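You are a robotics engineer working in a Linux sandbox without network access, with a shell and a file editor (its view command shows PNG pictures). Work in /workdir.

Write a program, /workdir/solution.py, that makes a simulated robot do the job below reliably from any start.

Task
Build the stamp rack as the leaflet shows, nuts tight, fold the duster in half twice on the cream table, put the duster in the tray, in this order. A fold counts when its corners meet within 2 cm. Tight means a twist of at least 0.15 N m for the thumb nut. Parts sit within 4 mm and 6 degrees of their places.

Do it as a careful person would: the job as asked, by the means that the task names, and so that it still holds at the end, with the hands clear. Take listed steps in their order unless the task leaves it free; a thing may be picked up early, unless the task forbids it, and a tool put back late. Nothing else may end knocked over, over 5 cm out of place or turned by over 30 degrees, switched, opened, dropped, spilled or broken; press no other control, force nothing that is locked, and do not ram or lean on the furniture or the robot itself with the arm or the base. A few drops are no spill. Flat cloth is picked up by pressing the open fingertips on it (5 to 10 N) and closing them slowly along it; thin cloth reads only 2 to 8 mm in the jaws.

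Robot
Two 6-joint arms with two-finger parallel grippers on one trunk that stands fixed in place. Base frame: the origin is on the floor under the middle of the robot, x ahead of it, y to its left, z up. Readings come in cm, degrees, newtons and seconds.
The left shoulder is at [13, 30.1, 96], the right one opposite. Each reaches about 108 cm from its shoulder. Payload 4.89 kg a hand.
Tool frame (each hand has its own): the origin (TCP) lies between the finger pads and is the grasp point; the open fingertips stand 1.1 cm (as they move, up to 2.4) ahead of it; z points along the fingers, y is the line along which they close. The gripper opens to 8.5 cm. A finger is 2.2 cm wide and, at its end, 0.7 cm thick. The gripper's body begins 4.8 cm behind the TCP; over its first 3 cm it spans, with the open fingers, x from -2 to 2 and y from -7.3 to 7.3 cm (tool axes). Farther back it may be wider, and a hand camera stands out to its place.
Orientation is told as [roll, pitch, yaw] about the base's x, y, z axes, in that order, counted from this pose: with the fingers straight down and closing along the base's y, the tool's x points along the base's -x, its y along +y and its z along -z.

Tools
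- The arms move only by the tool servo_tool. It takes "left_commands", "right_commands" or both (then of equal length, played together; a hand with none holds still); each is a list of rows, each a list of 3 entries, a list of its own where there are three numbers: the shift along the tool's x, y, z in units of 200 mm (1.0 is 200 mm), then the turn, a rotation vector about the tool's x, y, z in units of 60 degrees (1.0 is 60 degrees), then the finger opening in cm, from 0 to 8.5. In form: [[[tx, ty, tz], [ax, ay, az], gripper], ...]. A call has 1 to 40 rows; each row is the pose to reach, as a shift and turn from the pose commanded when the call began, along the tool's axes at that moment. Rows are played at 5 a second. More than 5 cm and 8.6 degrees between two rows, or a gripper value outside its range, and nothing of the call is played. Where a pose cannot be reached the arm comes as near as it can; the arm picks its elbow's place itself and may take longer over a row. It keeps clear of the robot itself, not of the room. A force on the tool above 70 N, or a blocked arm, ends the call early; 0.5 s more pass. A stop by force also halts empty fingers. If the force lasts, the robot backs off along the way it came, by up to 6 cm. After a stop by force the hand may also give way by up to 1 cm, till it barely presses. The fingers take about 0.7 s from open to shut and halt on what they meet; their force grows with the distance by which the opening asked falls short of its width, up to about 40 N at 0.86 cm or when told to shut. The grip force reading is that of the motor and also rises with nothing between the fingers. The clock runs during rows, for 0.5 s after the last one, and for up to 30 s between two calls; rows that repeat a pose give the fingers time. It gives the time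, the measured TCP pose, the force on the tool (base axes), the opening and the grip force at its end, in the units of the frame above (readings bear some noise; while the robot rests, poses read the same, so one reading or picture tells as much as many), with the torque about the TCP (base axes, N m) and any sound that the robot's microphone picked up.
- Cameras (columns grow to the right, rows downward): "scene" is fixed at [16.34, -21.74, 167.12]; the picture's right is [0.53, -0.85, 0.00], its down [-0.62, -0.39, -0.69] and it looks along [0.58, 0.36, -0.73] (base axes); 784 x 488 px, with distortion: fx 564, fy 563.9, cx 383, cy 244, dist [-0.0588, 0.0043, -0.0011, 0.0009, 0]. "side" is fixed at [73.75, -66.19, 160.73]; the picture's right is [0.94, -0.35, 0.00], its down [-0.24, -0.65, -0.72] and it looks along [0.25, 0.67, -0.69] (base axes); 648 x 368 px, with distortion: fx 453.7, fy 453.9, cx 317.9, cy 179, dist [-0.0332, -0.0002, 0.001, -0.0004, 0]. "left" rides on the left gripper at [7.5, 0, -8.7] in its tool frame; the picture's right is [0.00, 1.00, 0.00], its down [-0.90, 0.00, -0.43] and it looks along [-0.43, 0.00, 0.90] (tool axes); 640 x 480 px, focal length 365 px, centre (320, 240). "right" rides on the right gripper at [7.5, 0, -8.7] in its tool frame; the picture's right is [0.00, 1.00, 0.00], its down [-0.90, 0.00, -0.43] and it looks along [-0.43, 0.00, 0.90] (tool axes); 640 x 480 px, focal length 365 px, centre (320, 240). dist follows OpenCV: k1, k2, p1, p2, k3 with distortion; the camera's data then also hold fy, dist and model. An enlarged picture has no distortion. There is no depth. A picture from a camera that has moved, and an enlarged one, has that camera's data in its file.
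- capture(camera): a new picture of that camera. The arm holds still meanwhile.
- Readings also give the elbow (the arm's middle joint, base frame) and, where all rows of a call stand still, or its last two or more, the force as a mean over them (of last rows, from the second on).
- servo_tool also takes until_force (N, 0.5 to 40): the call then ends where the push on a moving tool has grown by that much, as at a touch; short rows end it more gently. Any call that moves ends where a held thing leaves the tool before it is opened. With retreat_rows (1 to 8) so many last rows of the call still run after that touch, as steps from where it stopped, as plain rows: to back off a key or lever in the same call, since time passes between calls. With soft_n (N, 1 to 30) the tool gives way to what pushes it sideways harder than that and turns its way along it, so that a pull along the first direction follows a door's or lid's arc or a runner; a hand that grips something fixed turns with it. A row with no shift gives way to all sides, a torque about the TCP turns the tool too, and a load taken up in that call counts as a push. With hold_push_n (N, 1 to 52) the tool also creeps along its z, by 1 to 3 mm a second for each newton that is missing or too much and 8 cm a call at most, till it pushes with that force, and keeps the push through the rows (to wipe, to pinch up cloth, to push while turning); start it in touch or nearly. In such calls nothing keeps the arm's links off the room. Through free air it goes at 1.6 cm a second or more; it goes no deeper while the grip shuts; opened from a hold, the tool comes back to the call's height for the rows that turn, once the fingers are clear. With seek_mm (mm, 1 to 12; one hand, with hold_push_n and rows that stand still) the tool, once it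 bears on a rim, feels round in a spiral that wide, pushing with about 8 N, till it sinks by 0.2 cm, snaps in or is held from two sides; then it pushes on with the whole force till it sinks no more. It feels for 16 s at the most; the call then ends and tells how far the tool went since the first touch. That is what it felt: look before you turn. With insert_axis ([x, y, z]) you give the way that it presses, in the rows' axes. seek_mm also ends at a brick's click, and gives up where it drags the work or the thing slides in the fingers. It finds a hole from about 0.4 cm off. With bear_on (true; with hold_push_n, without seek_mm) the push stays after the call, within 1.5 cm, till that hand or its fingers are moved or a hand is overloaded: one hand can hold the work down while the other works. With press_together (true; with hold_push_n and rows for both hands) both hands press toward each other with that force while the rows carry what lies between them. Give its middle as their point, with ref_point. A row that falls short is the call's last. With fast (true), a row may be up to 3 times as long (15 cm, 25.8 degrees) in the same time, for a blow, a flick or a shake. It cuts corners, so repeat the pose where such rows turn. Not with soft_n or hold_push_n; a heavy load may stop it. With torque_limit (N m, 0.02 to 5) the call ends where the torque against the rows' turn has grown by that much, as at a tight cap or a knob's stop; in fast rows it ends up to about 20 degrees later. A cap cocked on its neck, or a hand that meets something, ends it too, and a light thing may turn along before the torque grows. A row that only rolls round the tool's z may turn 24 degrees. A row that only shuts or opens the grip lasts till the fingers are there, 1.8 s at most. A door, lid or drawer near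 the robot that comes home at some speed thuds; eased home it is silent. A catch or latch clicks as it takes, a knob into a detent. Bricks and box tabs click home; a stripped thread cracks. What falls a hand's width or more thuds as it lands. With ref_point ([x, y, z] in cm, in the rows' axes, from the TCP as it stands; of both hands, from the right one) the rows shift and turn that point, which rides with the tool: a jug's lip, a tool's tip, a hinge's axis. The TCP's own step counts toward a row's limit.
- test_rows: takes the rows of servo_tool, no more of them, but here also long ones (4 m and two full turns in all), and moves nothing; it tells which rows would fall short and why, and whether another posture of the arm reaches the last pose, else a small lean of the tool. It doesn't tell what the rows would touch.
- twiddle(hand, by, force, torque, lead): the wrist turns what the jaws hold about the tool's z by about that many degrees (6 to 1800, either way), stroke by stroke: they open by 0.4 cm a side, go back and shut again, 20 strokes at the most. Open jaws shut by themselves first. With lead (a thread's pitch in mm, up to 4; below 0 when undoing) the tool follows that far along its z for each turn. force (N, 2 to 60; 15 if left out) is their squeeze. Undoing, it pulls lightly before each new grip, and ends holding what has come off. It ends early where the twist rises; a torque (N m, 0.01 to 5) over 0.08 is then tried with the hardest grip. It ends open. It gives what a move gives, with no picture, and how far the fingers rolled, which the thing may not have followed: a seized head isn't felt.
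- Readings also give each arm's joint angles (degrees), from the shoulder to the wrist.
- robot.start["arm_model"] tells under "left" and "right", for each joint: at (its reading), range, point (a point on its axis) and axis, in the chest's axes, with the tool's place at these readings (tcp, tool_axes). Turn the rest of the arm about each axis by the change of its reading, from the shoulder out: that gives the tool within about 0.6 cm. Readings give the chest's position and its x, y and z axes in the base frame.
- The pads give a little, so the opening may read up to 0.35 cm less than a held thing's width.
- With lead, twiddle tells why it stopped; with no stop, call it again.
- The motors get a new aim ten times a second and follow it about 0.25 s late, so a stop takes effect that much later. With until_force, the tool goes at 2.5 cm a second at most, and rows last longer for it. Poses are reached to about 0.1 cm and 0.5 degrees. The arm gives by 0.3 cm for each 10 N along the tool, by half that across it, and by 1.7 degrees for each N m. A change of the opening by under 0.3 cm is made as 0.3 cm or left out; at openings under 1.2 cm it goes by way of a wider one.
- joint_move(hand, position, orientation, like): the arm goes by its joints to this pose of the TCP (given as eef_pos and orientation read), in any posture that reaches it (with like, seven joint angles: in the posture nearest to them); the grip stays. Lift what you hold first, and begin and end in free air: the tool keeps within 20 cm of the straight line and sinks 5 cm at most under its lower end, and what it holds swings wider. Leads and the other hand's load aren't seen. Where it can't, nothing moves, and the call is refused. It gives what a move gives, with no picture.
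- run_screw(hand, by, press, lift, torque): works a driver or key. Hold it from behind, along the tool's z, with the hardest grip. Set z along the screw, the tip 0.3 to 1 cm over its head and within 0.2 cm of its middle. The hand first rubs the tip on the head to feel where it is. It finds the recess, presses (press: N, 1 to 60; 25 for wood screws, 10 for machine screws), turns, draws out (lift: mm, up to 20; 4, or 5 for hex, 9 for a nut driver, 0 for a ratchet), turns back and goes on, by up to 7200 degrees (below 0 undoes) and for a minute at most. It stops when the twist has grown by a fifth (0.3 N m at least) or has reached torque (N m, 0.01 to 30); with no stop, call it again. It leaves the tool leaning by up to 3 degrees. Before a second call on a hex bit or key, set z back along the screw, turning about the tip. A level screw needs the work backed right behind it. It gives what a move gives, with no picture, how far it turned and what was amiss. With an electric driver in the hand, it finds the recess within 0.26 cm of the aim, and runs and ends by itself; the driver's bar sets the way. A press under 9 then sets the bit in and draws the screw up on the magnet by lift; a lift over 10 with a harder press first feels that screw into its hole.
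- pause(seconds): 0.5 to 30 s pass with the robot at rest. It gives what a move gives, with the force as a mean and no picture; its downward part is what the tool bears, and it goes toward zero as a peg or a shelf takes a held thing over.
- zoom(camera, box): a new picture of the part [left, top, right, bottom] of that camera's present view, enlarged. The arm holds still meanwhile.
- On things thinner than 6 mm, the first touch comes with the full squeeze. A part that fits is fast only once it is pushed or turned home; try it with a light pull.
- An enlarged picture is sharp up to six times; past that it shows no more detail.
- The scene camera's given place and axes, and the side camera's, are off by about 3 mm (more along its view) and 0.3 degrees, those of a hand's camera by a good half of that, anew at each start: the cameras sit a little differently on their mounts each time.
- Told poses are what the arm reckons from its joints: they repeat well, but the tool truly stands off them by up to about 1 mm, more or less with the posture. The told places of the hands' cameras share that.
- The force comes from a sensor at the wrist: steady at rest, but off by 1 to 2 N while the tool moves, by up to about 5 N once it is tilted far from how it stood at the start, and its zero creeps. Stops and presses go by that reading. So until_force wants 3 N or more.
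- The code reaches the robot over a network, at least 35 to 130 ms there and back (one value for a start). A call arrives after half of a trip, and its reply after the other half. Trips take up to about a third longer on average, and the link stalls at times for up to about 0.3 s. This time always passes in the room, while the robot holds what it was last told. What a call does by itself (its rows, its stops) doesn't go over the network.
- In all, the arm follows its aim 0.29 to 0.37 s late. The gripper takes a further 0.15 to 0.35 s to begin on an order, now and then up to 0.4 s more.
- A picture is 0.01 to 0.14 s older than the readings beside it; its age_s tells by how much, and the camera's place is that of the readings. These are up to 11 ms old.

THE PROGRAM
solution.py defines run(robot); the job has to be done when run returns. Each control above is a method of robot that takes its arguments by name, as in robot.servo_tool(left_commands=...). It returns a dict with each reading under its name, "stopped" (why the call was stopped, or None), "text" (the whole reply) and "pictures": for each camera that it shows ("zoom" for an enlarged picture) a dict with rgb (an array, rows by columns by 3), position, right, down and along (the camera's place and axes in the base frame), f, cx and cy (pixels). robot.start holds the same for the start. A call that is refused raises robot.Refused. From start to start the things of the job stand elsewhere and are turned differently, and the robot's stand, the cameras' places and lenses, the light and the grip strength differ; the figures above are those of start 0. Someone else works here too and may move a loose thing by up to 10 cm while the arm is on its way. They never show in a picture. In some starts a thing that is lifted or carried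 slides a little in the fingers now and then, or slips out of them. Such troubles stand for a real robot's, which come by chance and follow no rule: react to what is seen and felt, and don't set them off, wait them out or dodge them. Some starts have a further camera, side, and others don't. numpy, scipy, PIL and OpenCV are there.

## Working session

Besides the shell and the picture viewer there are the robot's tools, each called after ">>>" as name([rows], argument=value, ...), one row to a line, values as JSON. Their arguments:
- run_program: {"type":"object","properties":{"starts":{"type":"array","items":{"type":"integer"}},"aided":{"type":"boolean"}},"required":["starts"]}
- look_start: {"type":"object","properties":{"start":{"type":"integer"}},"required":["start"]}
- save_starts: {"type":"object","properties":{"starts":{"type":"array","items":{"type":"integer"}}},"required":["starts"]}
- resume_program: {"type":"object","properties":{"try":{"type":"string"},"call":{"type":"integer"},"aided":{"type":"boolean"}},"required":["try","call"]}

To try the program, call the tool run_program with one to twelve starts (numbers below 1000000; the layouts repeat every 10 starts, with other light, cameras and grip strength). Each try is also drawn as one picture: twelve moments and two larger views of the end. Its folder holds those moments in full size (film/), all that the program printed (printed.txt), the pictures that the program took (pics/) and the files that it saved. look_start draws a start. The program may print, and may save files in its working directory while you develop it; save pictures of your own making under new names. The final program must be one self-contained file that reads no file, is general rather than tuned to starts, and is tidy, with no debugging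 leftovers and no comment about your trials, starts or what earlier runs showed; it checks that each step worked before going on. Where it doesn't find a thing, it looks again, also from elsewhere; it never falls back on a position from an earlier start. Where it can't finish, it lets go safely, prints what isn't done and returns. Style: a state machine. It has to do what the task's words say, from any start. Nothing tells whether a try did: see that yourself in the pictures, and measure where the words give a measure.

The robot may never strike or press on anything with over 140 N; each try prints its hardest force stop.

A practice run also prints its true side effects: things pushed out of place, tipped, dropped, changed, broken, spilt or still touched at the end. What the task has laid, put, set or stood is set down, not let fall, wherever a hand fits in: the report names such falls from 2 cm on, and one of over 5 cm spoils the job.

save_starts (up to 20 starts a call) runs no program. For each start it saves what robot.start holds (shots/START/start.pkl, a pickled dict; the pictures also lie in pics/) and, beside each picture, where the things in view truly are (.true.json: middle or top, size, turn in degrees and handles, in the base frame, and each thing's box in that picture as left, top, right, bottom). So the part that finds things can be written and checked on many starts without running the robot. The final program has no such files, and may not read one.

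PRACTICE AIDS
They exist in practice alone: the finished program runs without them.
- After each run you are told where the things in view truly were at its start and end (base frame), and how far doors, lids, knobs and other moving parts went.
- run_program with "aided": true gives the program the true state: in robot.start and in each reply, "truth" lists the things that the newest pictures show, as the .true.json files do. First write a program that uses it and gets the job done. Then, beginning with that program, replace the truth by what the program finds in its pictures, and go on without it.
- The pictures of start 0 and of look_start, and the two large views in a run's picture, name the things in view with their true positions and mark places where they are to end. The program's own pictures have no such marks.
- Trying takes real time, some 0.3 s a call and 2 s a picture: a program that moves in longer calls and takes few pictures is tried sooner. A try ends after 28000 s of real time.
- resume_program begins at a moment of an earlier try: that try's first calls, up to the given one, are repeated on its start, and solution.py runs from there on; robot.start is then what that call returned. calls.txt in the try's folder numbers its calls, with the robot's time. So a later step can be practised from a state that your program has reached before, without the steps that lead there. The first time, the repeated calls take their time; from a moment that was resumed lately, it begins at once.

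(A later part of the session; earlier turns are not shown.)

```bash
cd /workdir; cat src/30_vision.py src/40_bench.py src/90_job.py; cat dev_log.py
```

```text
# ---------------------------------------------------------------- pictures

# Hue, saturation and brightness relative to the table's white, each as
# (zero below, full from, full to, zero above).
ANY = (-999, -998, 998, 999)
COLOURS = {
    "table": (ANY, (-2, -1, 0.10, 0.16), (0.55, 0.68, 8, 9)),
    "walnut": ((-28, -10, 24, 30), (0.06, 0.12, 0.62, 0.8), (0.04, 0.1, 0.7, 0.85)),
    "oak": ((19, 24, 35, 39), (0.17, 0.25, 0.6, 0.72), (0.18, 0.3, 0.95, 1.15)),
    "beech": ((19, 24, 36, 40), (0.15, 0.23, 0.58, 0.7), (0.25, 0.42, 8, 9)),
    "brass": ((34, 39, 60, 68), (0.3, 0.48, 8, 9), (0.12, 0.22, 8, 9)),
    "bronze": ((14, 22, 60, 68), (0.68, 0.8, 8, 9), (0.04, 0.08, 8, 9)),
    "sheen": ((38, 44, 75, 95), (0.06, 0.12, 8, 9), (1.08, 1.2, 8, 9)),
    "glare": (ANY, ANY, (1.25, 1.35, 8, 9)),
    "black": (ANY, (-2, -1, 0.26, 0.42), (-2, -1, 0.36, 0.52)),
    "purple": ((244, 254, 280, 295), (0.1, 0.25, 8, 9), (0.15, 0.3, 8, 9)),
    "blue": ((205, 215, 238, 248), (0.28, 0.42, 8, 9), (0.15, 0.26, 8, 9)),
    "green": ((120, 135, 165, 180), (0.25, 0.38, 8, 9), (0.1, 0.18, 8, 9)),
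    "red": ((-25, -14, 7, 12), (0.3, 0.42, 8, 9), (0.18, 0.3, 8, 9)),
}
SHINY = ("brass", "purple")


def table_white(rgb, guess=None):
    """The table's colour in a picture; the guess where too little of it shows."""
    pixels = rgb[::4, ::4].reshape(-1, 3).astype(float) + 1
    relative = pixels if guess is None else pixels / guess
    plain = 1 - relative.min(1) / relative.max(1) < (0.3 if guess is None else 0.09)
    pixels = pixels[plain & (pixels.mean(1) > 105) & (pixels.min(1) < 250)]
    if len(pixels) < 1500:
        return np.full(3, 180.0) if guess is None else guess
    return np.median(pixels[pixels.sum(1) >= np.percentile(pixels.sum(1), 60)], axis=0)


def pick_pixels(image, pixels):
    """The image's values at sub-pixel places of any array shape; zero outside."""
    flat = np.clip(pixels, -9, 9999).astype(np.float32).reshape(-1, 2)
    padded = np.pad(flat, ((0, -len(flat) % 512 + 512), (0, 0))).reshape(-1, 512, 2)
    values = cv2.remap(image, padded, None, cv2.INTER_LINEAR).reshape(-1, *image.shape[2:])
    return values[:len(flat)].reshape(pixels.shape[:-1] + image.shape[2:])


class View:
    """A picture of a hand's camera, with the geometry to measure in it."""

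    def __init__(self, picture, tool, opening, camera_shift, white):
        self.rgb = np.ascontiguousarray(picture["rgb"])
        self.tool, self.opening = tool, opening
        self.eye = apply(tool, CAMERA + camera_shift)
        self.axes = np.array([picture["right"], picture["down"], picture["along"]], float)
        self.focal = float(picture["f"])
        self.centre = np.array([picture["cx"], picture["cy"]]) - 0.5
        self.white = table_white(self.rgb, white)
        self.maps = {}

    @cached_property
    def image(self):
        return cv2.GaussianBlur((self.rgb / self.white).astype(np.float32), (0, 0), 0.8)

    @cached_property
    def clear(self):
        """One where the picture shows the room, zero where the hand is in the way."""
        mask = np.ones(self.rgb.shape[:2], np.uint8)
        for k, (low, high) in enumerate(hand_boxes(round(self.opening, 2))[:11]):
            margin = 0.06 if k < 4 else 0.1
            corners = self.project(apply(self.tool, box_corners(low - margin, high + margin)))
            cv2.fillConvexPoly(mask, cv2.convexHull(corners.round().astype(np.int32)), 0)
        return cv2.erode(mask, np.ones((5, 5), np.uint8), borderValue=0)

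    def project(self, points):
        local = (np.asarray(points, float) - self.eye) @ self.axes.T
        return local[..., :2] * self.focal / np.maximum(local[..., 2:], 0.5) + self.centre

    def scale(self, points):
        """Pixels to the cm at the points."""
        return self.focal / np.maximum((points - self.eye) @ self.axes[2], 0.5)

    def rays(self, pixels):
        return (np.asarray(pixels, float) - self.centre) / self.focal @ self.axes[:2] + self.axes[2]

    def onto(self, pixels, z):
        """Where the rays through the pixels meet a level plane."""
        rays = self.rays(pixels)
        return self.eye + rays * (z - self.eye[2]) / np.minimum(rays[..., 2:], -0.02)

    def shows(self, points):
        return pick_pixels(self.clear, self.project(points)) > 0

    def likeness(self, colour):
        """For each pixel, from 0 to 1, how well it has the named colour."""
        if colour not in self.maps:
            hsv = cv2.cvtColor(self.image, cv2.COLOR_RGB2HSV)
            hsv[..., 0] = (hsv[..., 0] + 50) % 360 - 50
            result = np.ones(hsv.shape[:2], np.float32)
            for channel, (a, b, c, d) in zip(cv2.split(hsv), COLOURS[colour]):
                result *= np.clip(np.minimum((channel - a) / (b - a), (d - channel) / (d - c)), 0, 1)
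            if colour == "brass":
                result = np.maximum.reduce([result, *map(self.likeness, ("bronze", "sheen", "glare"))])
            if colour in SHINY:
                result = np.maximum(result, binary_fill_holes(result > 0.4))
            self.maps[colour] = result
        return self.maps[colour]

    def colour_at(self, colour, points):
        return pick_pixels(self.likeness(colour), self.project(points))


def lettering(view, band):
    """For each upright line of points round a coloured body, the share of it that thin pale strokes cover."""
    pale = pick_pixels(view.image, view.project(band)).min(-1)
    ground = grey_opening(pale, size=(11, 11), mode=("wrap", "nearest"))
    return (pale > 1.5 * ground + 0.03)[:, 10:-10].mean(1)


def hidden_by(parts, points, eye, grow=-0.12):
    """Which points are behind any of the parts, seen from the eye."""
    hidden = np.zeros(len(points), bool)
    if len(points):
        middle = points.mean(0)
        spread = norm(points - middle).max()
        for part in parts:
            if segment_distance(part.middle, middle, eye) < part.shape.radius + spread + max(grow, 0):
                back = inverse(part.pose)
                hidden |= part.shape.hides(apply(back, points), apply(back, eye), grow)
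    return hidden


Edges = namedtuple("Edges", "points pixels normals outline colours")
Fit = namedtuple("Fit", "pose score seen")


def visible_edges(shape, frame, view, others, creases):
    """The edge samples of a shape that the view should show, with their outward picture normals."""
    eye = apply(inverse(frame), view.eye)
    sight = eye - shape.points
    first, second = (shape.first * sight).sum(1) > 0, (shape.second * sight).sum(1) > 0
    outline = first != second
    index = np.flatnonzero(outline | (first & second & shape.sharp & creases))
    index = index[view.shows(apply(frame, shape.points[index]))]
    outward = unit(shape.first + shape.second)
    index = index[~shape.hides(shape.points[index] + 0.02 * outward[index], eye, -0.02)]
    index = index[~hidden_by(others, apply(frame, shape.points[index]), view.eye)]
    points = apply(frame, shape.points[index])
    pixels = view.project(points)
    along = unit(view.project(points + 0.01 * shape.tangents[index] @ frame[:3, :3].T) - pixels)
    normals = along[:, ::-1] * (1, -1)
    away = view.project(points + 0.01 * outward[index] @ frame[:3, :3].T) - pixels
    normals *= np.where((normals * away).sum(1) < 0, -1, 1)[:, None]
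    return Edges(points, pixels, normals, outline[index], shape.colours[index])


def match_edges(view, edges, span):
    """Search across each expected edge for the real one: its offset in pixels and its quality."""
    reach = np.maximum(span * view.scale(edges.points), 2.5)
    steps = np.linspace(-1, 1, 21)
    width = np.maximum(reach / 8, 1.0)[:, None, None]
    normals = edges.normals[:, None]
    line = edges.pixels[:, None] + normals * (reach[:, None] * steps)[..., None]
    sideways = normals[..., ::-1] * (1, -1) * width
    inner, outer = (np.sqrt(0.02 + sum(pick_pixels(view.image, line + side * width * normals + k * sideways)
                                       for k in (-1, 0, 1)) / 3) for side in (-1, 1))
    change = outer - inner
    contrast = norm(change + 1.5 * (change - change.mean(-1, keepdims=True)))
    contrast *= pick_pixels(view.clear, line) > 0
    fitting, likely = np.full(contrast.shape, 0.7), np.tile(np.exp(-1.2 * steps ** 2), (len(reach), 1))
    for colour in set(edges.colours[edges.outline]):
        rows = edges.outline & (edges.colours == colour)
        inside, outside = (pick_pixels(view.likeness(colour), (line + side * width * normals)[rows])
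                           for side in (-2, 2))
        fitting[rows] = 0.15 + inside * (0.85 - 0.3 * outside)
        likely[rows] *= 1 - 0.45 * outside * (colour in SHINY)
    peak = np.zeros(contrast.shape, bool)
    peak[:, 1:-1] = (contrast[:, 1:-1] >= contrast[:, :-2]) & (contrast[:, 1:-1] >= contrast[:, 2:])
    quality = peak * fitting * np.tanh(np.maximum(contrast - 0.025, 0) / 0.08)
    rows = np.arange(len(reach))
    best = np.clip((quality * likely).argmax(1), 1, len(steps) - 2)
    before, at, after = (contrast[rows, best + k] for k in (-1, 0, 1))
    fraction = np.clip(0.5 * (after - before) / np.maximum(2 * at - before - after, 1e-6), -0.5, 0.5)
    return (steps[best] + 0.1 * fraction) * reach, quality[rows, best], reach


def freedom(shifts=(), turns=()):
    """The ways a fit may move a body: vectors as long as the move that is to be expected."""
    return np.array([[*v, 0, 0, 0] for v in shifts] + [[0, 0, 0, *np.radians(v)] for v in turns]).T


SLIDING = freedom([X, Y], [10 * Z])
UPRIGHT = freedom([X, Y, 0.5 * Z], [10 * Z])
FREE = freedom([X, Y, 0.5 * Z], [10 * X, 10 * Y, 10 * Z])
COARSE = (1.2, 0.8, 0.5, 0.3, 0.15)
FINE = (0.4, 0.25, 0.15, 0.08)


def fit_shape(shape, frame, views, ways, spans, others=(), pivot=None):
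    """Move a shape, in the given ways, until its edges lie on those in the views."""
    moved = np.zeros(ways.shape[1])
    for span in spans:
        centre = apply(frame, shape.middle if pivot is None else pivot)
        gathered = []
        for view in views:
            edges = visible_edges(shape, frame, view, others, span < 0.35)
            if len(edges.points) > 3:
                offset, quality, reach = match_edges(view, edges, span)
                scale = view.scale(edges.points)
                slant = ((edges.pixels - view.centre) * edges.normals).sum(1) / view.focal
                push = np.c_[edges.normals, -slant] @ view.axes
                rates = np.c_[push, np.cross(edges.points - centre, push)] @ ways
                gathered.append((rates, offset / scale, quality, reach / scale))
        if not gathered:
            break
        rates, offset, quality, reach = (np.concatenate(column) for column in zip(*gathered))
        step = np.zeros_like(moved)
        for softness in (1.0, 0.5, 0.3, 0.25):
            weight = quality / (1 + ((offset - rates @ step) / (softness * reach)) ** 2) ** 2 / reach ** 2
            step = np.linalg.solve((rates.T * weight) @ rates + np.eye(len(moved)),
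                                   (rates.T * weight) @ offset - moved)
        moved += step
        twist = ways @ step
        rotation = turn(np.degrees(twist[3:]))
        frame = pose(centre + twist[:3] - rotation @ centre, rotation) @ frame
    return Fit(frame, *agreement(shape, frame, views, others))


def agreement(shape, frame, views, others=()):
    """How well, from 0 to 1, the views show the shape's outline at this pose, and at how many samples."""
    marks = []
    for view in views:
        edges = visible_edges(shape, frame, view, others, False)
        if len(edges.points) > 3:
            offset, quality, reach = match_edges(view, edges, 0.2)
            marks.append(quality * np.exp(-2 * (offset / reach) ** 2))
    marks = np.concatenate(marks) if marks else np.zeros(0)
    return marks.sum() / (len(marks) + 4), len(marks)


def finger_shape(opening):
    """The two finger pads, in axes that are the tool's z, x and y."""
    tip, corner = fingertip(opening), 0.4
    arc = circle(corner, count=24)
    outline = np.r_[[(tip - 3.4, -1.1)], arc[[*range(18, 24), 0]] + (tip - corner, corner - 1.1),
                    arc[:7] + (tip - corner, 1.1 - corner), [(tip - 3.4, 1.1)]]
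    shape, gap = Shape(), opening / 2 + 0.03
    for low in (gap, -gap - 0.66):
        shape.block(outline, low, low + 0.66).walls(outline, low, low + 0.66, "black", 0.06)
    shape.samples = [s for s in shape.samples
                     if s[0][0] > tip - (2.6 if s[0][1] < 0 else 0.9)]
    return shape.finish()


def camera_offset(views):
    """How far the camera sits from its told place (tool axes), from views of the open fingers."""
    tool = views[0].tool
    for view in views:
        view.clear = np.ones(view.rgb.shape[:2], np.uint8)
    frame = tool @ pose((0, 0, 0), np.c_[Z, X, Y])
    fit = fit_shape(finger_shape(views[0].opening), frame, views, freedom([X, Y, Z]),
                    (0.6, 0.4, 0.25, 0.15, 0.08, 0.04))
    return tool[:3, :3].T @ (frame[:3, 3] - fit.pose[:3, 3]), fit.score
# ---------------------------------------------------------------- where the parts are

SURE = 0.42
RESTING_TILTS = {"post": (0, 90), "nut": (0, 90), "knob": (0, 180, 72), "stamp": (0, 98, 72)}
YAW_PERIODS = {"board": 180, "base": 180, "pad": 180, "post": 90, "bar": 360}
PACKED = {"bar": [(-6.8, 0.0, BOARD_TOP + 1.0)], "post": [(7.0, -9.0, 0.4), (7.0, 9.0, 0.4)]}
UPSIDE_DOWN = turn(X * 180)


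def resting_rotations(part):
    """The ways in which a part may lie on something flat."""
    step = float(np.clip(65 / part.shape.radius, 6, 36))
    for tilt in RESTING_TILTS.get(part.kind, (0,)):
        period = 360 if tilt % 180 else YAW_PERIODS.get(part.kind, step)
        for share in stations(period, step):
            yield turn(Z * (share - 0.5) * period) @ turn(Y * tilt)


def outline_scores(shape, frame, shifts, views, others):
    """For each shift of a shape, how well the views show its colour inside a contrasting outline."""
    middle = apply(frame, shape.middle)
    total, count = np.zeros(len(shifts)), np.full(len(shifts), 12.0)
    for view in views:
        edges = visible_edges(shape, frame, view, others, False)
        rows = slice(None, None, len(edges.points) // 40 + 1)
        pixels = edges.pixels[rows] + (view.project(middle + shifts) - view.project(middle))[:, None]
        band = edges.normals[rows] * view.scale(middle) * np.clip(0.1 * shape.radius, 0.28, 0.6)
        contrast = norm(pick_pixels(view.image, pixels + band) - pick_pixels(view.image, pixels - band))
        marks = 0.2 + 0.8 * np.tanh(contrast / 0.2)
        for colour in set(edges.colours[rows]):
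            columns = edges.colours[rows] == colour
            inside, outside = (pick_pixels(view.likeness(colour), (pixels + side * band)[:, columns])
                               for side in (-1, 1))
            marks[:, columns] *= inside * (1 - 0.4 * outside)
        shown = pick_pixels(view.clear, pixels) > 0
        total += (marks * shown).sum(1)
        count += shown.sum(1)
    return total / count


def hole_evidence(frame, views):
    """Above zero if the views show a nut's hole at the foot of this pose, below zero if at its top."""
    evidence = 0.0
    for view, (z, face) in itertools.product(views, ((0.0, -1), (1.4, 1))):
        core, ring = (apply(frame, np.c_[circle(radius), np.full(16, z)]) for radius in (0.15, 0.7))
        facing = face * unit(view.eye - core[0]) @ frame[:3, 2]
        if facing > 0.2 and view.shows(ring).all():
            core, ring = (np.median(pick_pixels(view.image, view.project(p))[:, 0]) for p in (core, ring))
            evidence -= face * facing * np.clip(0.78 - core / ring, -0.2, 0.2)
    return evidence


class Bench:
    """What is known about the things on the table, and how to find them in pictures."""

    def __init__(self):
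        self.board, self.base = Part("board", "oak"), Part("base", "walnut")
        self.parts = [self.board, self.base, Part("bar", "beech"), Part("post", "walnut"),
                      Part("post", "walnut"), Part("pad", "purple")]
        self.parts += [Part("stamp", colour) for colour in SLOT_Y]
        self.parts += [Part("knob", "black") for _ in SLOT_Y] + [Part("nut", "brass") for _ in range(2)]
        self.heaps = np.zeros((0, 3))
        self.fixtures = []
        self.thorough = False

    def known(self, *without):
        return [part for part in self.parts if part.pose is not None and part not in without]

    @property
    def limits(self):
        """The low and high corner of the work area: from the table's edge to the leaflet."""
        if self.board.pose is None:
            return np.array([55.0, 20.0]), np.array([100.0, 90.0])
        return self.board.middle[:2] + (-15.0, -48.0), self.board.middle[:2] + (28.0, 28.0)

    def grid(self, pitch):
        low, high = self.limits
        xs, ys = np.meshgrid(*(np.arange(a, b, pitch) for a, b in zip(low, high)), indexing="ij")
        return np.stack([xs, ys, np.full(xs.shape, TABLE)], -1)

    def floor(self, points, *without):
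        """The height of the flat surface that a thing at each point would rest on."""
        heights = np.full(np.shape(points)[:-1], TABLE)
        for part in self.known(*without):
            if part.kind in ("board", "base", "pad") and part.tilt < 6:
                local, corner = apply(inverse(part.pose), points), 2 * part.shape.middle - part.shape.hull.min(0)
                top = part.pose[2, 3] + (BOARD_TOP if part is self.board else corner[2])
                over = (np.abs(local[..., :2]) < corner[:2]).all(-1)
                heights = np.where(over, np.maximum(heights, top), heights)
        return heights

    def map_heaps(self, views):
        """Mark the large heaps of cloth, which are obstacles and no parts."""
        grid = self.grid(1.0) + 2.0 * Z
        votes = sum(view.shows(grid) * np.maximum(view.colour_at("red", grid), view.colour_at("brass", grid))
                    for view in views)
        mask = (votes > 0.4 * np.maximum(sum(view.shows(grid) for view in views), 1)) & (self.floor(grid) == TABLE)
        mask = cv2.morphologyEx(mask.astype(np.uint8), cv2.MORPH_OPEN, np.ones((5, 5), np.uint8))
        self.heaps = grid[mask > 0]

    def patches(self, part, views, near, large):
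        """Groups of places that show the part's colour and are not explained by a known part.

        Large ones, cut into tiles, are things of the same colour against which the part may lie.
        """
        pitch = 0.35 if part.round else 0.5 if part.shape.radius < 8 else 0.8
        grid = self.grid(pitch)
        grid[..., 2] = self.floor(grid, part) + 1.3
        wanted = np.ones(grid.shape[:2], bool) if near is None else norm((grid - near)[..., :2]) < 1 + part.shape.radius
        others = [other for other in self.known(part) if other.middle[2] > TABLE + 1.5 or other.round
                  or other.colour == part.colour]
        votes, count = np.zeros(wanted.shape), np.zeros(wanted.shape)
        for view in views:
            shown = view.shows(grid)
            found = wanted & shown & (view.colour_at(part.colour, grid) > 0.5)
            lowered = grid[found] + 1.6 * unit(grid[found] - view.eye) * (not part.round)
            found[found] = ~hidden_by(others, lowered, view.eye, 0.1)
            votes, count = votes + found, count + shown
        mask = (votes > 0) & (votes >= 0.4 * count)
        mask = cv2.morphologyEx(binary_fill_holes(mask).astype(np.uint8), cv2.MORPH_OPEN, np.ones((2, 2), np.uint8))
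        number, labels = cv2.connectedComponents(mask)
        groups = []
        for label in range(1, number):
            area = (labels == label).sum() * pitch ** 2
            if 0.45 * part.shape.radius < area and (area > (45 if part.round else 900)) == large:
                grown = cv2.dilate((labels == label).astype(np.uint8), np.ones((3, 3), np.uint8))
                groups.append(grid[grown > 0])
        groups = sorted(groups, key=len, reverse=True)[:6]
        if not large:
            return groups
        tiles = [np.unique(group[:, :2] // 4, axis=0, return_inverse=True)[1].ravel() for group in groups]
        return [group[tile == k] for group, tile in zip(groups, tiles) for k in range(tile.max() + 1)]

    def guesses(self, part, views, near, large):
        """Rough poses of the part, the most likely first."""
        anchor = Z * 1.1 if part.kind == "stamp" else part.shape.middle
        found = []
        for places, rotation in itertools.product(self.patches(part, views, near, large), resting_rotations(part)):
            middle = places.mean(0)
            frame = pose(middle - rotation @ anchor, rotation)
            frame[2, 3] = middle[2] - 1.3 - (part.shape.hull @ rotation[2]).min()
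            scores = outline_scores(part.shape, frame, places - middle, views, self.known(part, self.board))
            found.append((scores.max(), shifted(frame, places[scores.argmax()] - middle)))
        found.sort(key=lambda entry: -entry[0])
        flat = [entry for entry in found[3:] if abs(entry[1][2, 2]) > 0.99]
        return [frame for score, frame in found[:3 + 3 * large] + flat[:2 + 3 * large] if score > max(0.15, 0.6 * found[0][0])]

    def refine(self, part, frame, views, spans):
        """Fit a part from a rough pose; a pose that is not level has to fit clearly better."""
        others = self.known(part)
        if abs(frame[2, 2]) > 0.999:
            level_fit = fit_shape(part.shape, frame, views, SLIDING, spans, others)
            if part.round or level_fit.score > 0.6 or len(views) < 2:
                return level_fit
            fit = fit_shape(part.shape, level_fit.pose, views, FREE, spans, others)
            tipped = abs(fit.pose[2, 2]) < 0.997 and fit.score > level_fit.score + 0.08
            return fit if tipped else level_fit
        fit = fit_shape(part.shape, frame, views, FREE if len(views) > 1 else SLIDING, spans, others)
        hull = apply(fit.pose, part.shape.hull)
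        gaps = hull[:, 2] - self.floor(0.8 * hull + 0.2 * hull.mean(0), part)
        return fit._replace(score=fit.score - 0.04 - 0.2 * np.clip(abs(gaps.min()) - 0.35, 0, 1))

    def search(self, part, views, near=None):
        """Find a part in the views, in any pose. Returns whether it was found."""
        frames = [] if part.pose is None else [part.pose]
        if self.board.pose is not None and near is None:
            frames += [self.board.pose @ pose(place) for place in PACKED.get(part.kind, ())]
        fits = self.vacant(part, [self.refine(part, frame, views, FINE) for frame in frames])
        if part.round or not any(fit.score > SURE + 0.1 for fit in fits):
            fits += self.trials(part, views, near, large=False)
        if part.round and self.thorough and not any(fit.score > SURE + 0.1 for fit in fits):
            fits += [fit for fit in self.trials(part, views, near, large=True) if fit.score > SURE + 0.1]
        best = max(fits, key=lambda fit: fit.score, default=None)
        part.score = 0 if best is None else best.score  #DEV
        if best is None or best.score < SURE - 0.12:
            return False
        part.pose = best.pose
        if part.kind == "nut" and hole_evidence(part.pose, views) < 0:
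            part.pose = part.pose @ pose(2 * part.shape.middle, UPSIDE_DOWN)
        return True

    def trials(self, part, views, near, large):
        return self.vacant(part, [self.refine(part, frame, views, COARSE[part.round:])
                                  for frame in self.guesses(part, views, near, large)])

    def vacant(self, part, fits):
        """The fits that do not put the part where another one is."""
        others = self.known(part, self.base)
        return [fit for fit in fits if not any(
            (other.shape.depth(apply(inverse(other.pose) @ fit.pose, part.shape.core)) > 0).mean() > 0.3
            or norm(apply(fit.pose, part.shape.middle) - other.middle) < 1.2 for other in others)]

    def update(self, views):
        """Find every loose part anew."""
        loose = [part for part in self.parts if not part.fitted]
        for part in loose:
            if part.pose is not None and self.refine(part, part.pose, views, FINE).score < SURE:
                part.pose = None
        for part in loose:
            if part.pose is None:
                self.search(part, views)
        self.map_heaps(views)
# ---------------------------------------------------------------- the job

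class Job:
    """The state machine. Each state is a method that returns the next state, or None at the end."""

    PATIENCE = 6

    def __init__(self, robot):
        self.rig = Rig(robot)
        self.builder = Builder(self.rig, self.rig.left)
        self.setbacks = 0
        self.fallback = self.prepare

    def run(self):
        state = self.prepare
        while state:
            try:
                state = state()
            except Setback as setback:
                print(f"{state.__name__}: {setback}")
                self.setbacks += 1
                state = self.fallback if self.setbacks <= self.PATIENCE else None

    def prepare(self):
        rig = self.rig
        for arm in (rig.left, rig.right):
            rig.calibrate(arm)
        rig.move(rig.right, [hand_pose((52, -25, TABLE + 28))])
        self.fallback = self.regroup
        return self.survey

    def regroup(self):
        self.builder.rise(4.0)
        self.builder.check_hold()
        if self.builder.load:
            self.builder.put_aside()
        return self.survey

    def survey(self):
        self.builder.survey(max(self.setbacks - 1, 0))
        return self.check_rack if self.builder.filled or self.setbacks else self.place_base

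    def place_base(self):
        self.builder.prepare_site()
        return self.assemble

    def assemble(self):
        index = self.builder.open_places[0]
        self.builder.fit(index)
        self.setbacks = 0
        return self.check_rack if PLACES[index].kind == "nut" or not self.builder.open_places else self.assemble

    def check_rack(self):
        self.builder.review(max(self.setbacks - 1, 0))
        if not self.builder.open_places:
            return None
        return self.assemble if self.builder.filled or self.builder.unfinished else self.place_base


def run(robot):
    Job(robot).run()
import pickle, traceback, time as _time, builtins as _bi
np.set_printoptions(suppress=True, precision=2, linewidth=200)
NAMES={'base':'stamp rack base','pad':'small ink pad','post':'rack post','bar':'slotted bar','stamp':'round stamp','nut':'thumb nut','knob':'stamp knob'}
class Stop(BaseException): pass
_TXT=[];_BRIEF=[]
class Spy:
    def __init__(s, robot): s.r=robot; s.truth=robot.start.get('truth'); s.clock=robot.start.get('clock',0); s.calls=0; s.pics=0; s.log=[]; s.limit=1e9; s.wall=1e9; s.t0=_time.time()
    def __getattr__(s, name):
        f=getattr(s.r,name)
        if name not in ('servo_tool','capture','zoom','pause','joint_move','twiddle'): return f
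        def g(**k):
            if s.clock>s.limit or _time.time()-s.t0>s.wall: raise Stop()
            o=f(**k); s.calls+=1; s.clock=o.get('clock',s.clock)
            if name in('capture','zoom'): s.truth=o.get('truth'); s.pics+=1
            for l in o['text'].splitlines():
                if 'so far' in l: continue
                if 'heard' in l or 'hand out of' in l or 'left the' in l or '70 N' in l or 'block' in l: say('!!',l[:200])
            return o
        return g
SPY=None
def _fmt(a): return f'{a:.2f}' if isinstance(a,(float,np.floating)) else str(a)
def say(*a): _TXT.append(' '.join([f'[{SPY.calls} {SPY.clock:.0f}s]',*map(_fmt,a)]))
def print(*a): say('>>',*a);_BRIEF.append(_TXT[-1][:110])
def _note(self,label,part,*a): say(label,getattr(part,'name',part),*a)
def _err(p):
    T=[t for t in SPY.truth or [] if t['name']==NAMES.get(p.kind)]
    if not T or p.pose is None: return ''
    t=min(T,key=lambda t:norm(p.middle-t['centre']))
    return f"err {p.middle-t['centre']} tilt {p.tilt:.0f}/{t['tilt']}"+('' if p.kind in('nut','knob') else f" yaw {wrap(p.yaw-90-t['yaw']):.1f}")
def _pack(v): return dict(jpg=cv2.imencode('.jpg',v.rgb,[1,96,cv2.IMWRITE_JPEG_SAMPLING_FACTOR,cv2.IMWRITE_JPEG_SAMPLING_FACTOR_444])[1].tobytes(),**{k:getattr(v,k) for k in('tool','opening','eye','axes','focal','centre','white')})
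def _show(self,label,views,part=None,*a):
    B=self.bench
    SPY.log.append(dict(label=label,call=SPY.calls,views=[_pack(v) for v in views],poses=[None if p.pose is None else p.pose.copy() for p in B.parts],fitted=[p.fitted for p in B.parts],part=None if part is None else B.parts.index(part),truth=SPY.truth,heaps=B.heaps))
    n=len(SPY.log)-1
    if part is None: say(f'#{n}',label,' '.join(f"{p.name}:{'MISSING' if p.pose is None else f'{p.middle.round(1)}/{p.tilt:.0f}'}" for p in B.parts if not p.fitted))
    else: say(f'#{n}',label,part.name,part.middle,_err(part) or f'tilt {part.tilt:.0f}',*a)
Handler.note=_note;Handler.show=_show
_run=run
def main(robot): _run(robot)
def run(robot):
    global SPY
    SPY=Spy(robot)
    try: main(SPY)
    except Stop: print('LIMIT')
    except Exception: _TXT.append(traceback.format_exc());_BRIEF.append(_TXT[-1][-400:])
    pickle.dump(SPY.log,open('log.pkl','wb'))
    print('END real',round(_time.time()-SPY.t0),'pics',SPY.pics)
    open('log.txt','w').write('\n'.join(_TXT)+'\n')
    _bi.print('\n'.join(_BRIEF[-9:]))
```

```bash
cd /workdir; cat cs.py pick.py; sed -n 60,125p runs/030_start92/calls.txt; cat runs/030_start92/printed.txt
```

```text
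# python3 cs.py [-cols] 013_50:1,2 013_51:all  -> top-down sheet of logged cloth entries
import sys;sys.path.insert(0,'/workdir')
from dev import *
a=sys.argv[1:];cols=6
if a[0].startswith('-'): cols=int(a[0][1:]);a=a[1:]
S=min(1560//cols,520);ims=[]
def tile(e,name,raw=False):
    t=e['truth']
    if e['label']=='snap':
        im=cv2.imdecode(np.frombuffer(e['jpg'],np.uint8),1);c=e['cam'];m=min(im.shape[:2]);off=(im.shape[1]-m)//2;k=S/m;im=cv2.resize(im[:m,off:off+m],(S,S),interpolation=cv2.INTER_AREA)
        for j,q in enumerate(t['own_corners'] if t else []):
            P=np.array([c['right'],c['down'],c['along']])@(np.array(q)-c['position']);cv2.circle(im,tuple(((P[:2]/P[2]*c['f']+(c['cx']-off,c['cy']))*k).astype(int).tolist()),2,[(0,255,0),(0,255,255),(255,255,255),(0,0,0)][j],-1)
    elif e['label']=='scene':
        im=cv2.imdecode(np.frombuffer(e['jpg'],np.uint8),1);c=e['cam']
        P=np.array([c['right'],c['down'],c['along']])@((np.array(t['centre']) if t else np.array([75,20,80]))-c['position']);u=P[:2]/P[2]*c['f']+(c['cx'],c['cy']);k=S/(52*c['f']/P[2])
        im=cv2.warpAffine(im,np.array([[k,0,S/2-k*u[0]],[0,k,S/2-k*u[1]]]),(S,S),flags=cv2.INTER_CUBIC)
    else:
        v=unpack(e['views'][0]);o=e['outline']
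        if o is None or raw or v.eye[2]<100:
            k=S/640;im=cv2.copyMakeBorder(cv2.resize(v.rgb[::-1,::-1,::-1],None,fx=k,fy=k,interpolation=cv2.INTER_AREA),0,S,0,0,0)[:S,:S].copy();px=lambda q:tuple((((639,479)-v.project(q))*k).astype(int).tolist())
        else:
            c=(o.min(0)+o.max(0))/2;w=max(np.ptp(o,axis=0).max()+5,24);k=S/w
            g=np.stack(np.meshgrid(*[w/2-np.arange(S)/k]*2,indexing='ij'),-1);P=np.concatenate([g+c[:2],np.full((S,S,1),c[2])],-1)
            im=np.ascontiguousarray(pick_pixels(v.rgb,v.project(P))[...,::-1])
            def px(q): q=v.onto(v.project(q),c[2]);return int((w/2-q[1]+c[1])*k),int((w/2-q[0]+c[0])*k)
        for p,i,an,sh in e['tips']:
            if an<125: cv2.line(im,px(p),px(p-1.5*i),(255,0,0),1)
        if o is not None:
            for q in o[::4]: cv2.circle(im,px(q),0,(255,255,0),-1)
        for j,q in enumerate(t['own_corners'] if t else []): cv2.circle(im,px(q),2,[(0,255,0),(0,255,255),(255,255,255),(0,0,0)][j],-1)
    cv2.putText(im,name,(2,11),0,.4,(0,0,255));return im
for x in a:
    r,ns=x.split(':');L=load(r.replace('_','_start'))
    if ns=='all': ns=[i for i,e in enumerate(L) if e['label'] in('scene','snap') or e['label']=='cloth' and e['outline'] is not None and e['views'][0]['eye'][2]>100]
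    elif ns=='every': ns=range(len(L))
    elif ns=='top': ns=[i for i,e in enumerate(L) if e['label']=='cloth' and e['outline'] is not None and e['views'][0]['eye'][2]>100]
    else: ns=list(map(int,ns.split(',')))
    ims+=[tile(L[n],f"{r.split('_')[1]}#{n}") for n in ns]
cv2.imwrite('/workdir/tmp/a.png',vs([hs(ims[i:i+cols]) for i in range(0,len(ims),cols)]))
# python3 pick.py run 'regex' before after  -> cs.py args for entries near matching log lines
import sys,re,glob
out=[]
for f in sorted(glob.glob(f'runs/{sys.argv[1]}*/log.txt')):
    n=0;ns=[]
    for l in open(f):
        m=re.search(r'\] #(\d+)',l)
        if m: n=int(m.group(1))
        if re.search(sys.argv[2],l): ns+=[n+int(k) for k in sys.argv[3].split(',')]
    if ns: out.append(f.split('/')[1].replace('start','')+':'+','.join(map(str,ns)))
print(' '.join(out))
60 110.5 s servo_tool
61 112.4 s servo_tool
62 116.7 s servo_tool
63 118.3 s servo_tool
64 121.3 s servo_tool
65 125.2 s servo_tool
66 126.1 s servo_tool
67 130.3 s servo_tool
68 134.6 s servo_tool
69 138.0 s servo_tool
70 139.4 s servo_tool
71 143.3 s servo_tool
72 143.4 s capture
73 148.0 s servo_tool
74 148.1 s capture
75 148.2 s capture
76 149.8 s servo_tool
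77 151.6 s servo_tool
78 159.9 s servo_tool
79 161.5 s servo_tool
80 163.7 s servo_tool
81 167.0 s servo_tool
82 168.0 s servo_tool
83 171.3 s servo_tool
84 174.9 s servo_tool
85 178.1 s servo_tool
86 179.4 s servo_tool
87 183.4 s servo_tool
88 183.5 s capture
89 187.3 s servo_tool
90 187.3 s capture
91 188.7 s servo_tool
92 190.3 s servo_tool
93 195.3 s servo_tool
94 196.9 s servo_tool
95 196.9 s capture
96 202.9 s servo_tool
97 203.0 s capture
98 204.3 s servo_tool
99 206.3 s servo_tool
100 210.3 s servo_tool
101 210.3 s capture
102 213.4 s servo_tool
103 213.4 s capture
104 214.8 s servo_tool
105 216.5 s servo_tool
106 221.8 s servo_tool
107 223.3 s servo_tool
108 223.4 s capture
109 228.3 s servo_tool
110 228.4 s capture
111 233.0 s servo_tool
112 233.1 s capture
113 235.3 s servo_tool
114 236.6 s servo_tool
115 239.6 s servo_tool
116 239.7 s capture
[72 143s] >> view2 838 35.6x24.6 [24.3 24.4 34.3 35.2 41.7 43.2]
[88 183s] >> fold1 423 35.7x12.3 [ 0.1  0.7 35.2 35.2 35.3 35.3]
[94 197s] >> end 2 1.30 0.61
[101 210s] >> fold2 212 18.2x12.5 [0.7 1.6 1.7 1.9 2.  2.2]
[107 223s] >> end 4 1.30 1.02
[116 240s] >> tray 217 18.4x12.6 [0.5 0.8 1.2 1.8 1.9 2.1]
[116 240s] >> END real 510 pics 37
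```

```bash
cd /workdir; export PYTHONPATH=$PYTHONPATH:/workdir; grep -h ">> \(fold\|tray\|end\)" runs/030_start9*/log.txt | cut -c1-100; rm -f tmp/a.png; python3 cs.py -6 $(python3 pick.py 030_start '>> fold2' -2,-1,0)
```

```text
[114 255s] >> fold1 426 35.7x12.4 [ 0.5  0.7 35.  35.1 35.4 35.5]
[120 269s] >> end 2 2.20 0.23
[132 291s] >> end 2 0.00 0.36
[139 305s] >> fold2 207 17.3x12.5 [0.4 3.1 3.3 3.8 5.6 5.9]
[145 318s] >> end 4 2.20 0.72
[154 340s] >> tray 202 17.5x12.6 [0.7 3.3 4.6 4.7 6.6 6.7]
[88 183s] >> fold1 423 35.7x12.3 [ 0.1  0.7 35.2 35.2 35.3 35.3]
[94 197s] >> end 2 1.30 0.61
[101 210s] >> fold2 212 18.2x12.5 [0.7 1.6 1.7 1.9 2.  2.2]
[107 223s] >> end 4 1.30 1.02
[116 240s] >> tray 217 18.4x12.6 [0.5 0.8 1.2 1.8 1.9 2.1]
[197 397s] >> fold1 428 36.2x12.4 [ 1.1  1.6 34.3 35.2 35.5 36.4]
[203 411s] >> end 2 2.20 1.05
[98 207s] >> fold1 423 36.1x12.5 [ 1.   1.2 34.9 35.2 35.5 35.9]
[104 220s] >> end 2 0.00 1.01
[201 438s] >> fold1 418 36.1x12.2 [ 0.7  3.3 33.3 33.6 35.1 35.5]
[207 450s] >> end 2 0.00 0.35
[114 251s] >> fold1 425 35.8x12.3 [ 0.4  0.8 34.9 35.  35.1 35.2]
[120 264s] >> end 2 2.20 0.29
[132 285s] >> end 2 0.00 1.03
[139 299s] >> fold2 209 17.4x12.4 [0.2 1.2 1.9 2.  2.4 2.5]
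[145 312s] >> end 4 2.20 0.76
[154 328s] >> tray 214 17.5x12.7 [0.2 0.9 1.8 1.9 2.1 2.3]
[93 192s] >> fold1 424 35.5x12.4 [ 0.6  0.6 35.3 35.5 35.6 35.8]
[99 204s] >> end 2 0.00 1.28
[106 218s] >> fold2 211 17.7x12.6 [0.5 0.5 0.8 4.9 5.1 5.1]
[112 230s] >> end 4 0.00 0.29
[124 250s] >> end 4 1.30 0.72
[133 266s] >> tray 199 17.3x12.6 [0.8 3.1 3.2 3.7 5.7 5.9]
[94 190s] >> fold1 430 35.7x12.6 [ 1.2  1.2 35.1 35.3 35.4 35.6]
[100 203s] >> end 2 0.00 0.35
[107 216s] >> fold2 215 18.4x12.6 [1.2 1.2 1.6 2.1 2.2 2.9]
[113 229s] >> end 4 0.00 0.35
[125 250s] >> end 4 1.30 0.41
[134 266s] >> tray 209 18.6x12.5 [1.1 1.8 2.7 2.8 3.2 3.5]
[93 196s] >> fold1 423 36.2x12.1 [ 0.9  1.9 34.7 35.3 35.7 36.3]
[99 210s] >> end 2 0.00 0.33
[111 232s] >> end 2 1.30 0.35
[118 246s] >> fold2 220 17.9x12.9 [0.9 2.4 2.8 3.2 3.3 3.7]
[124 260s] >> end 4 0.00 0.79
[133 276s] >> tray 228 18.3x14.8 [2.8 3.2 3.3 3.5 4.5 6.2]
```

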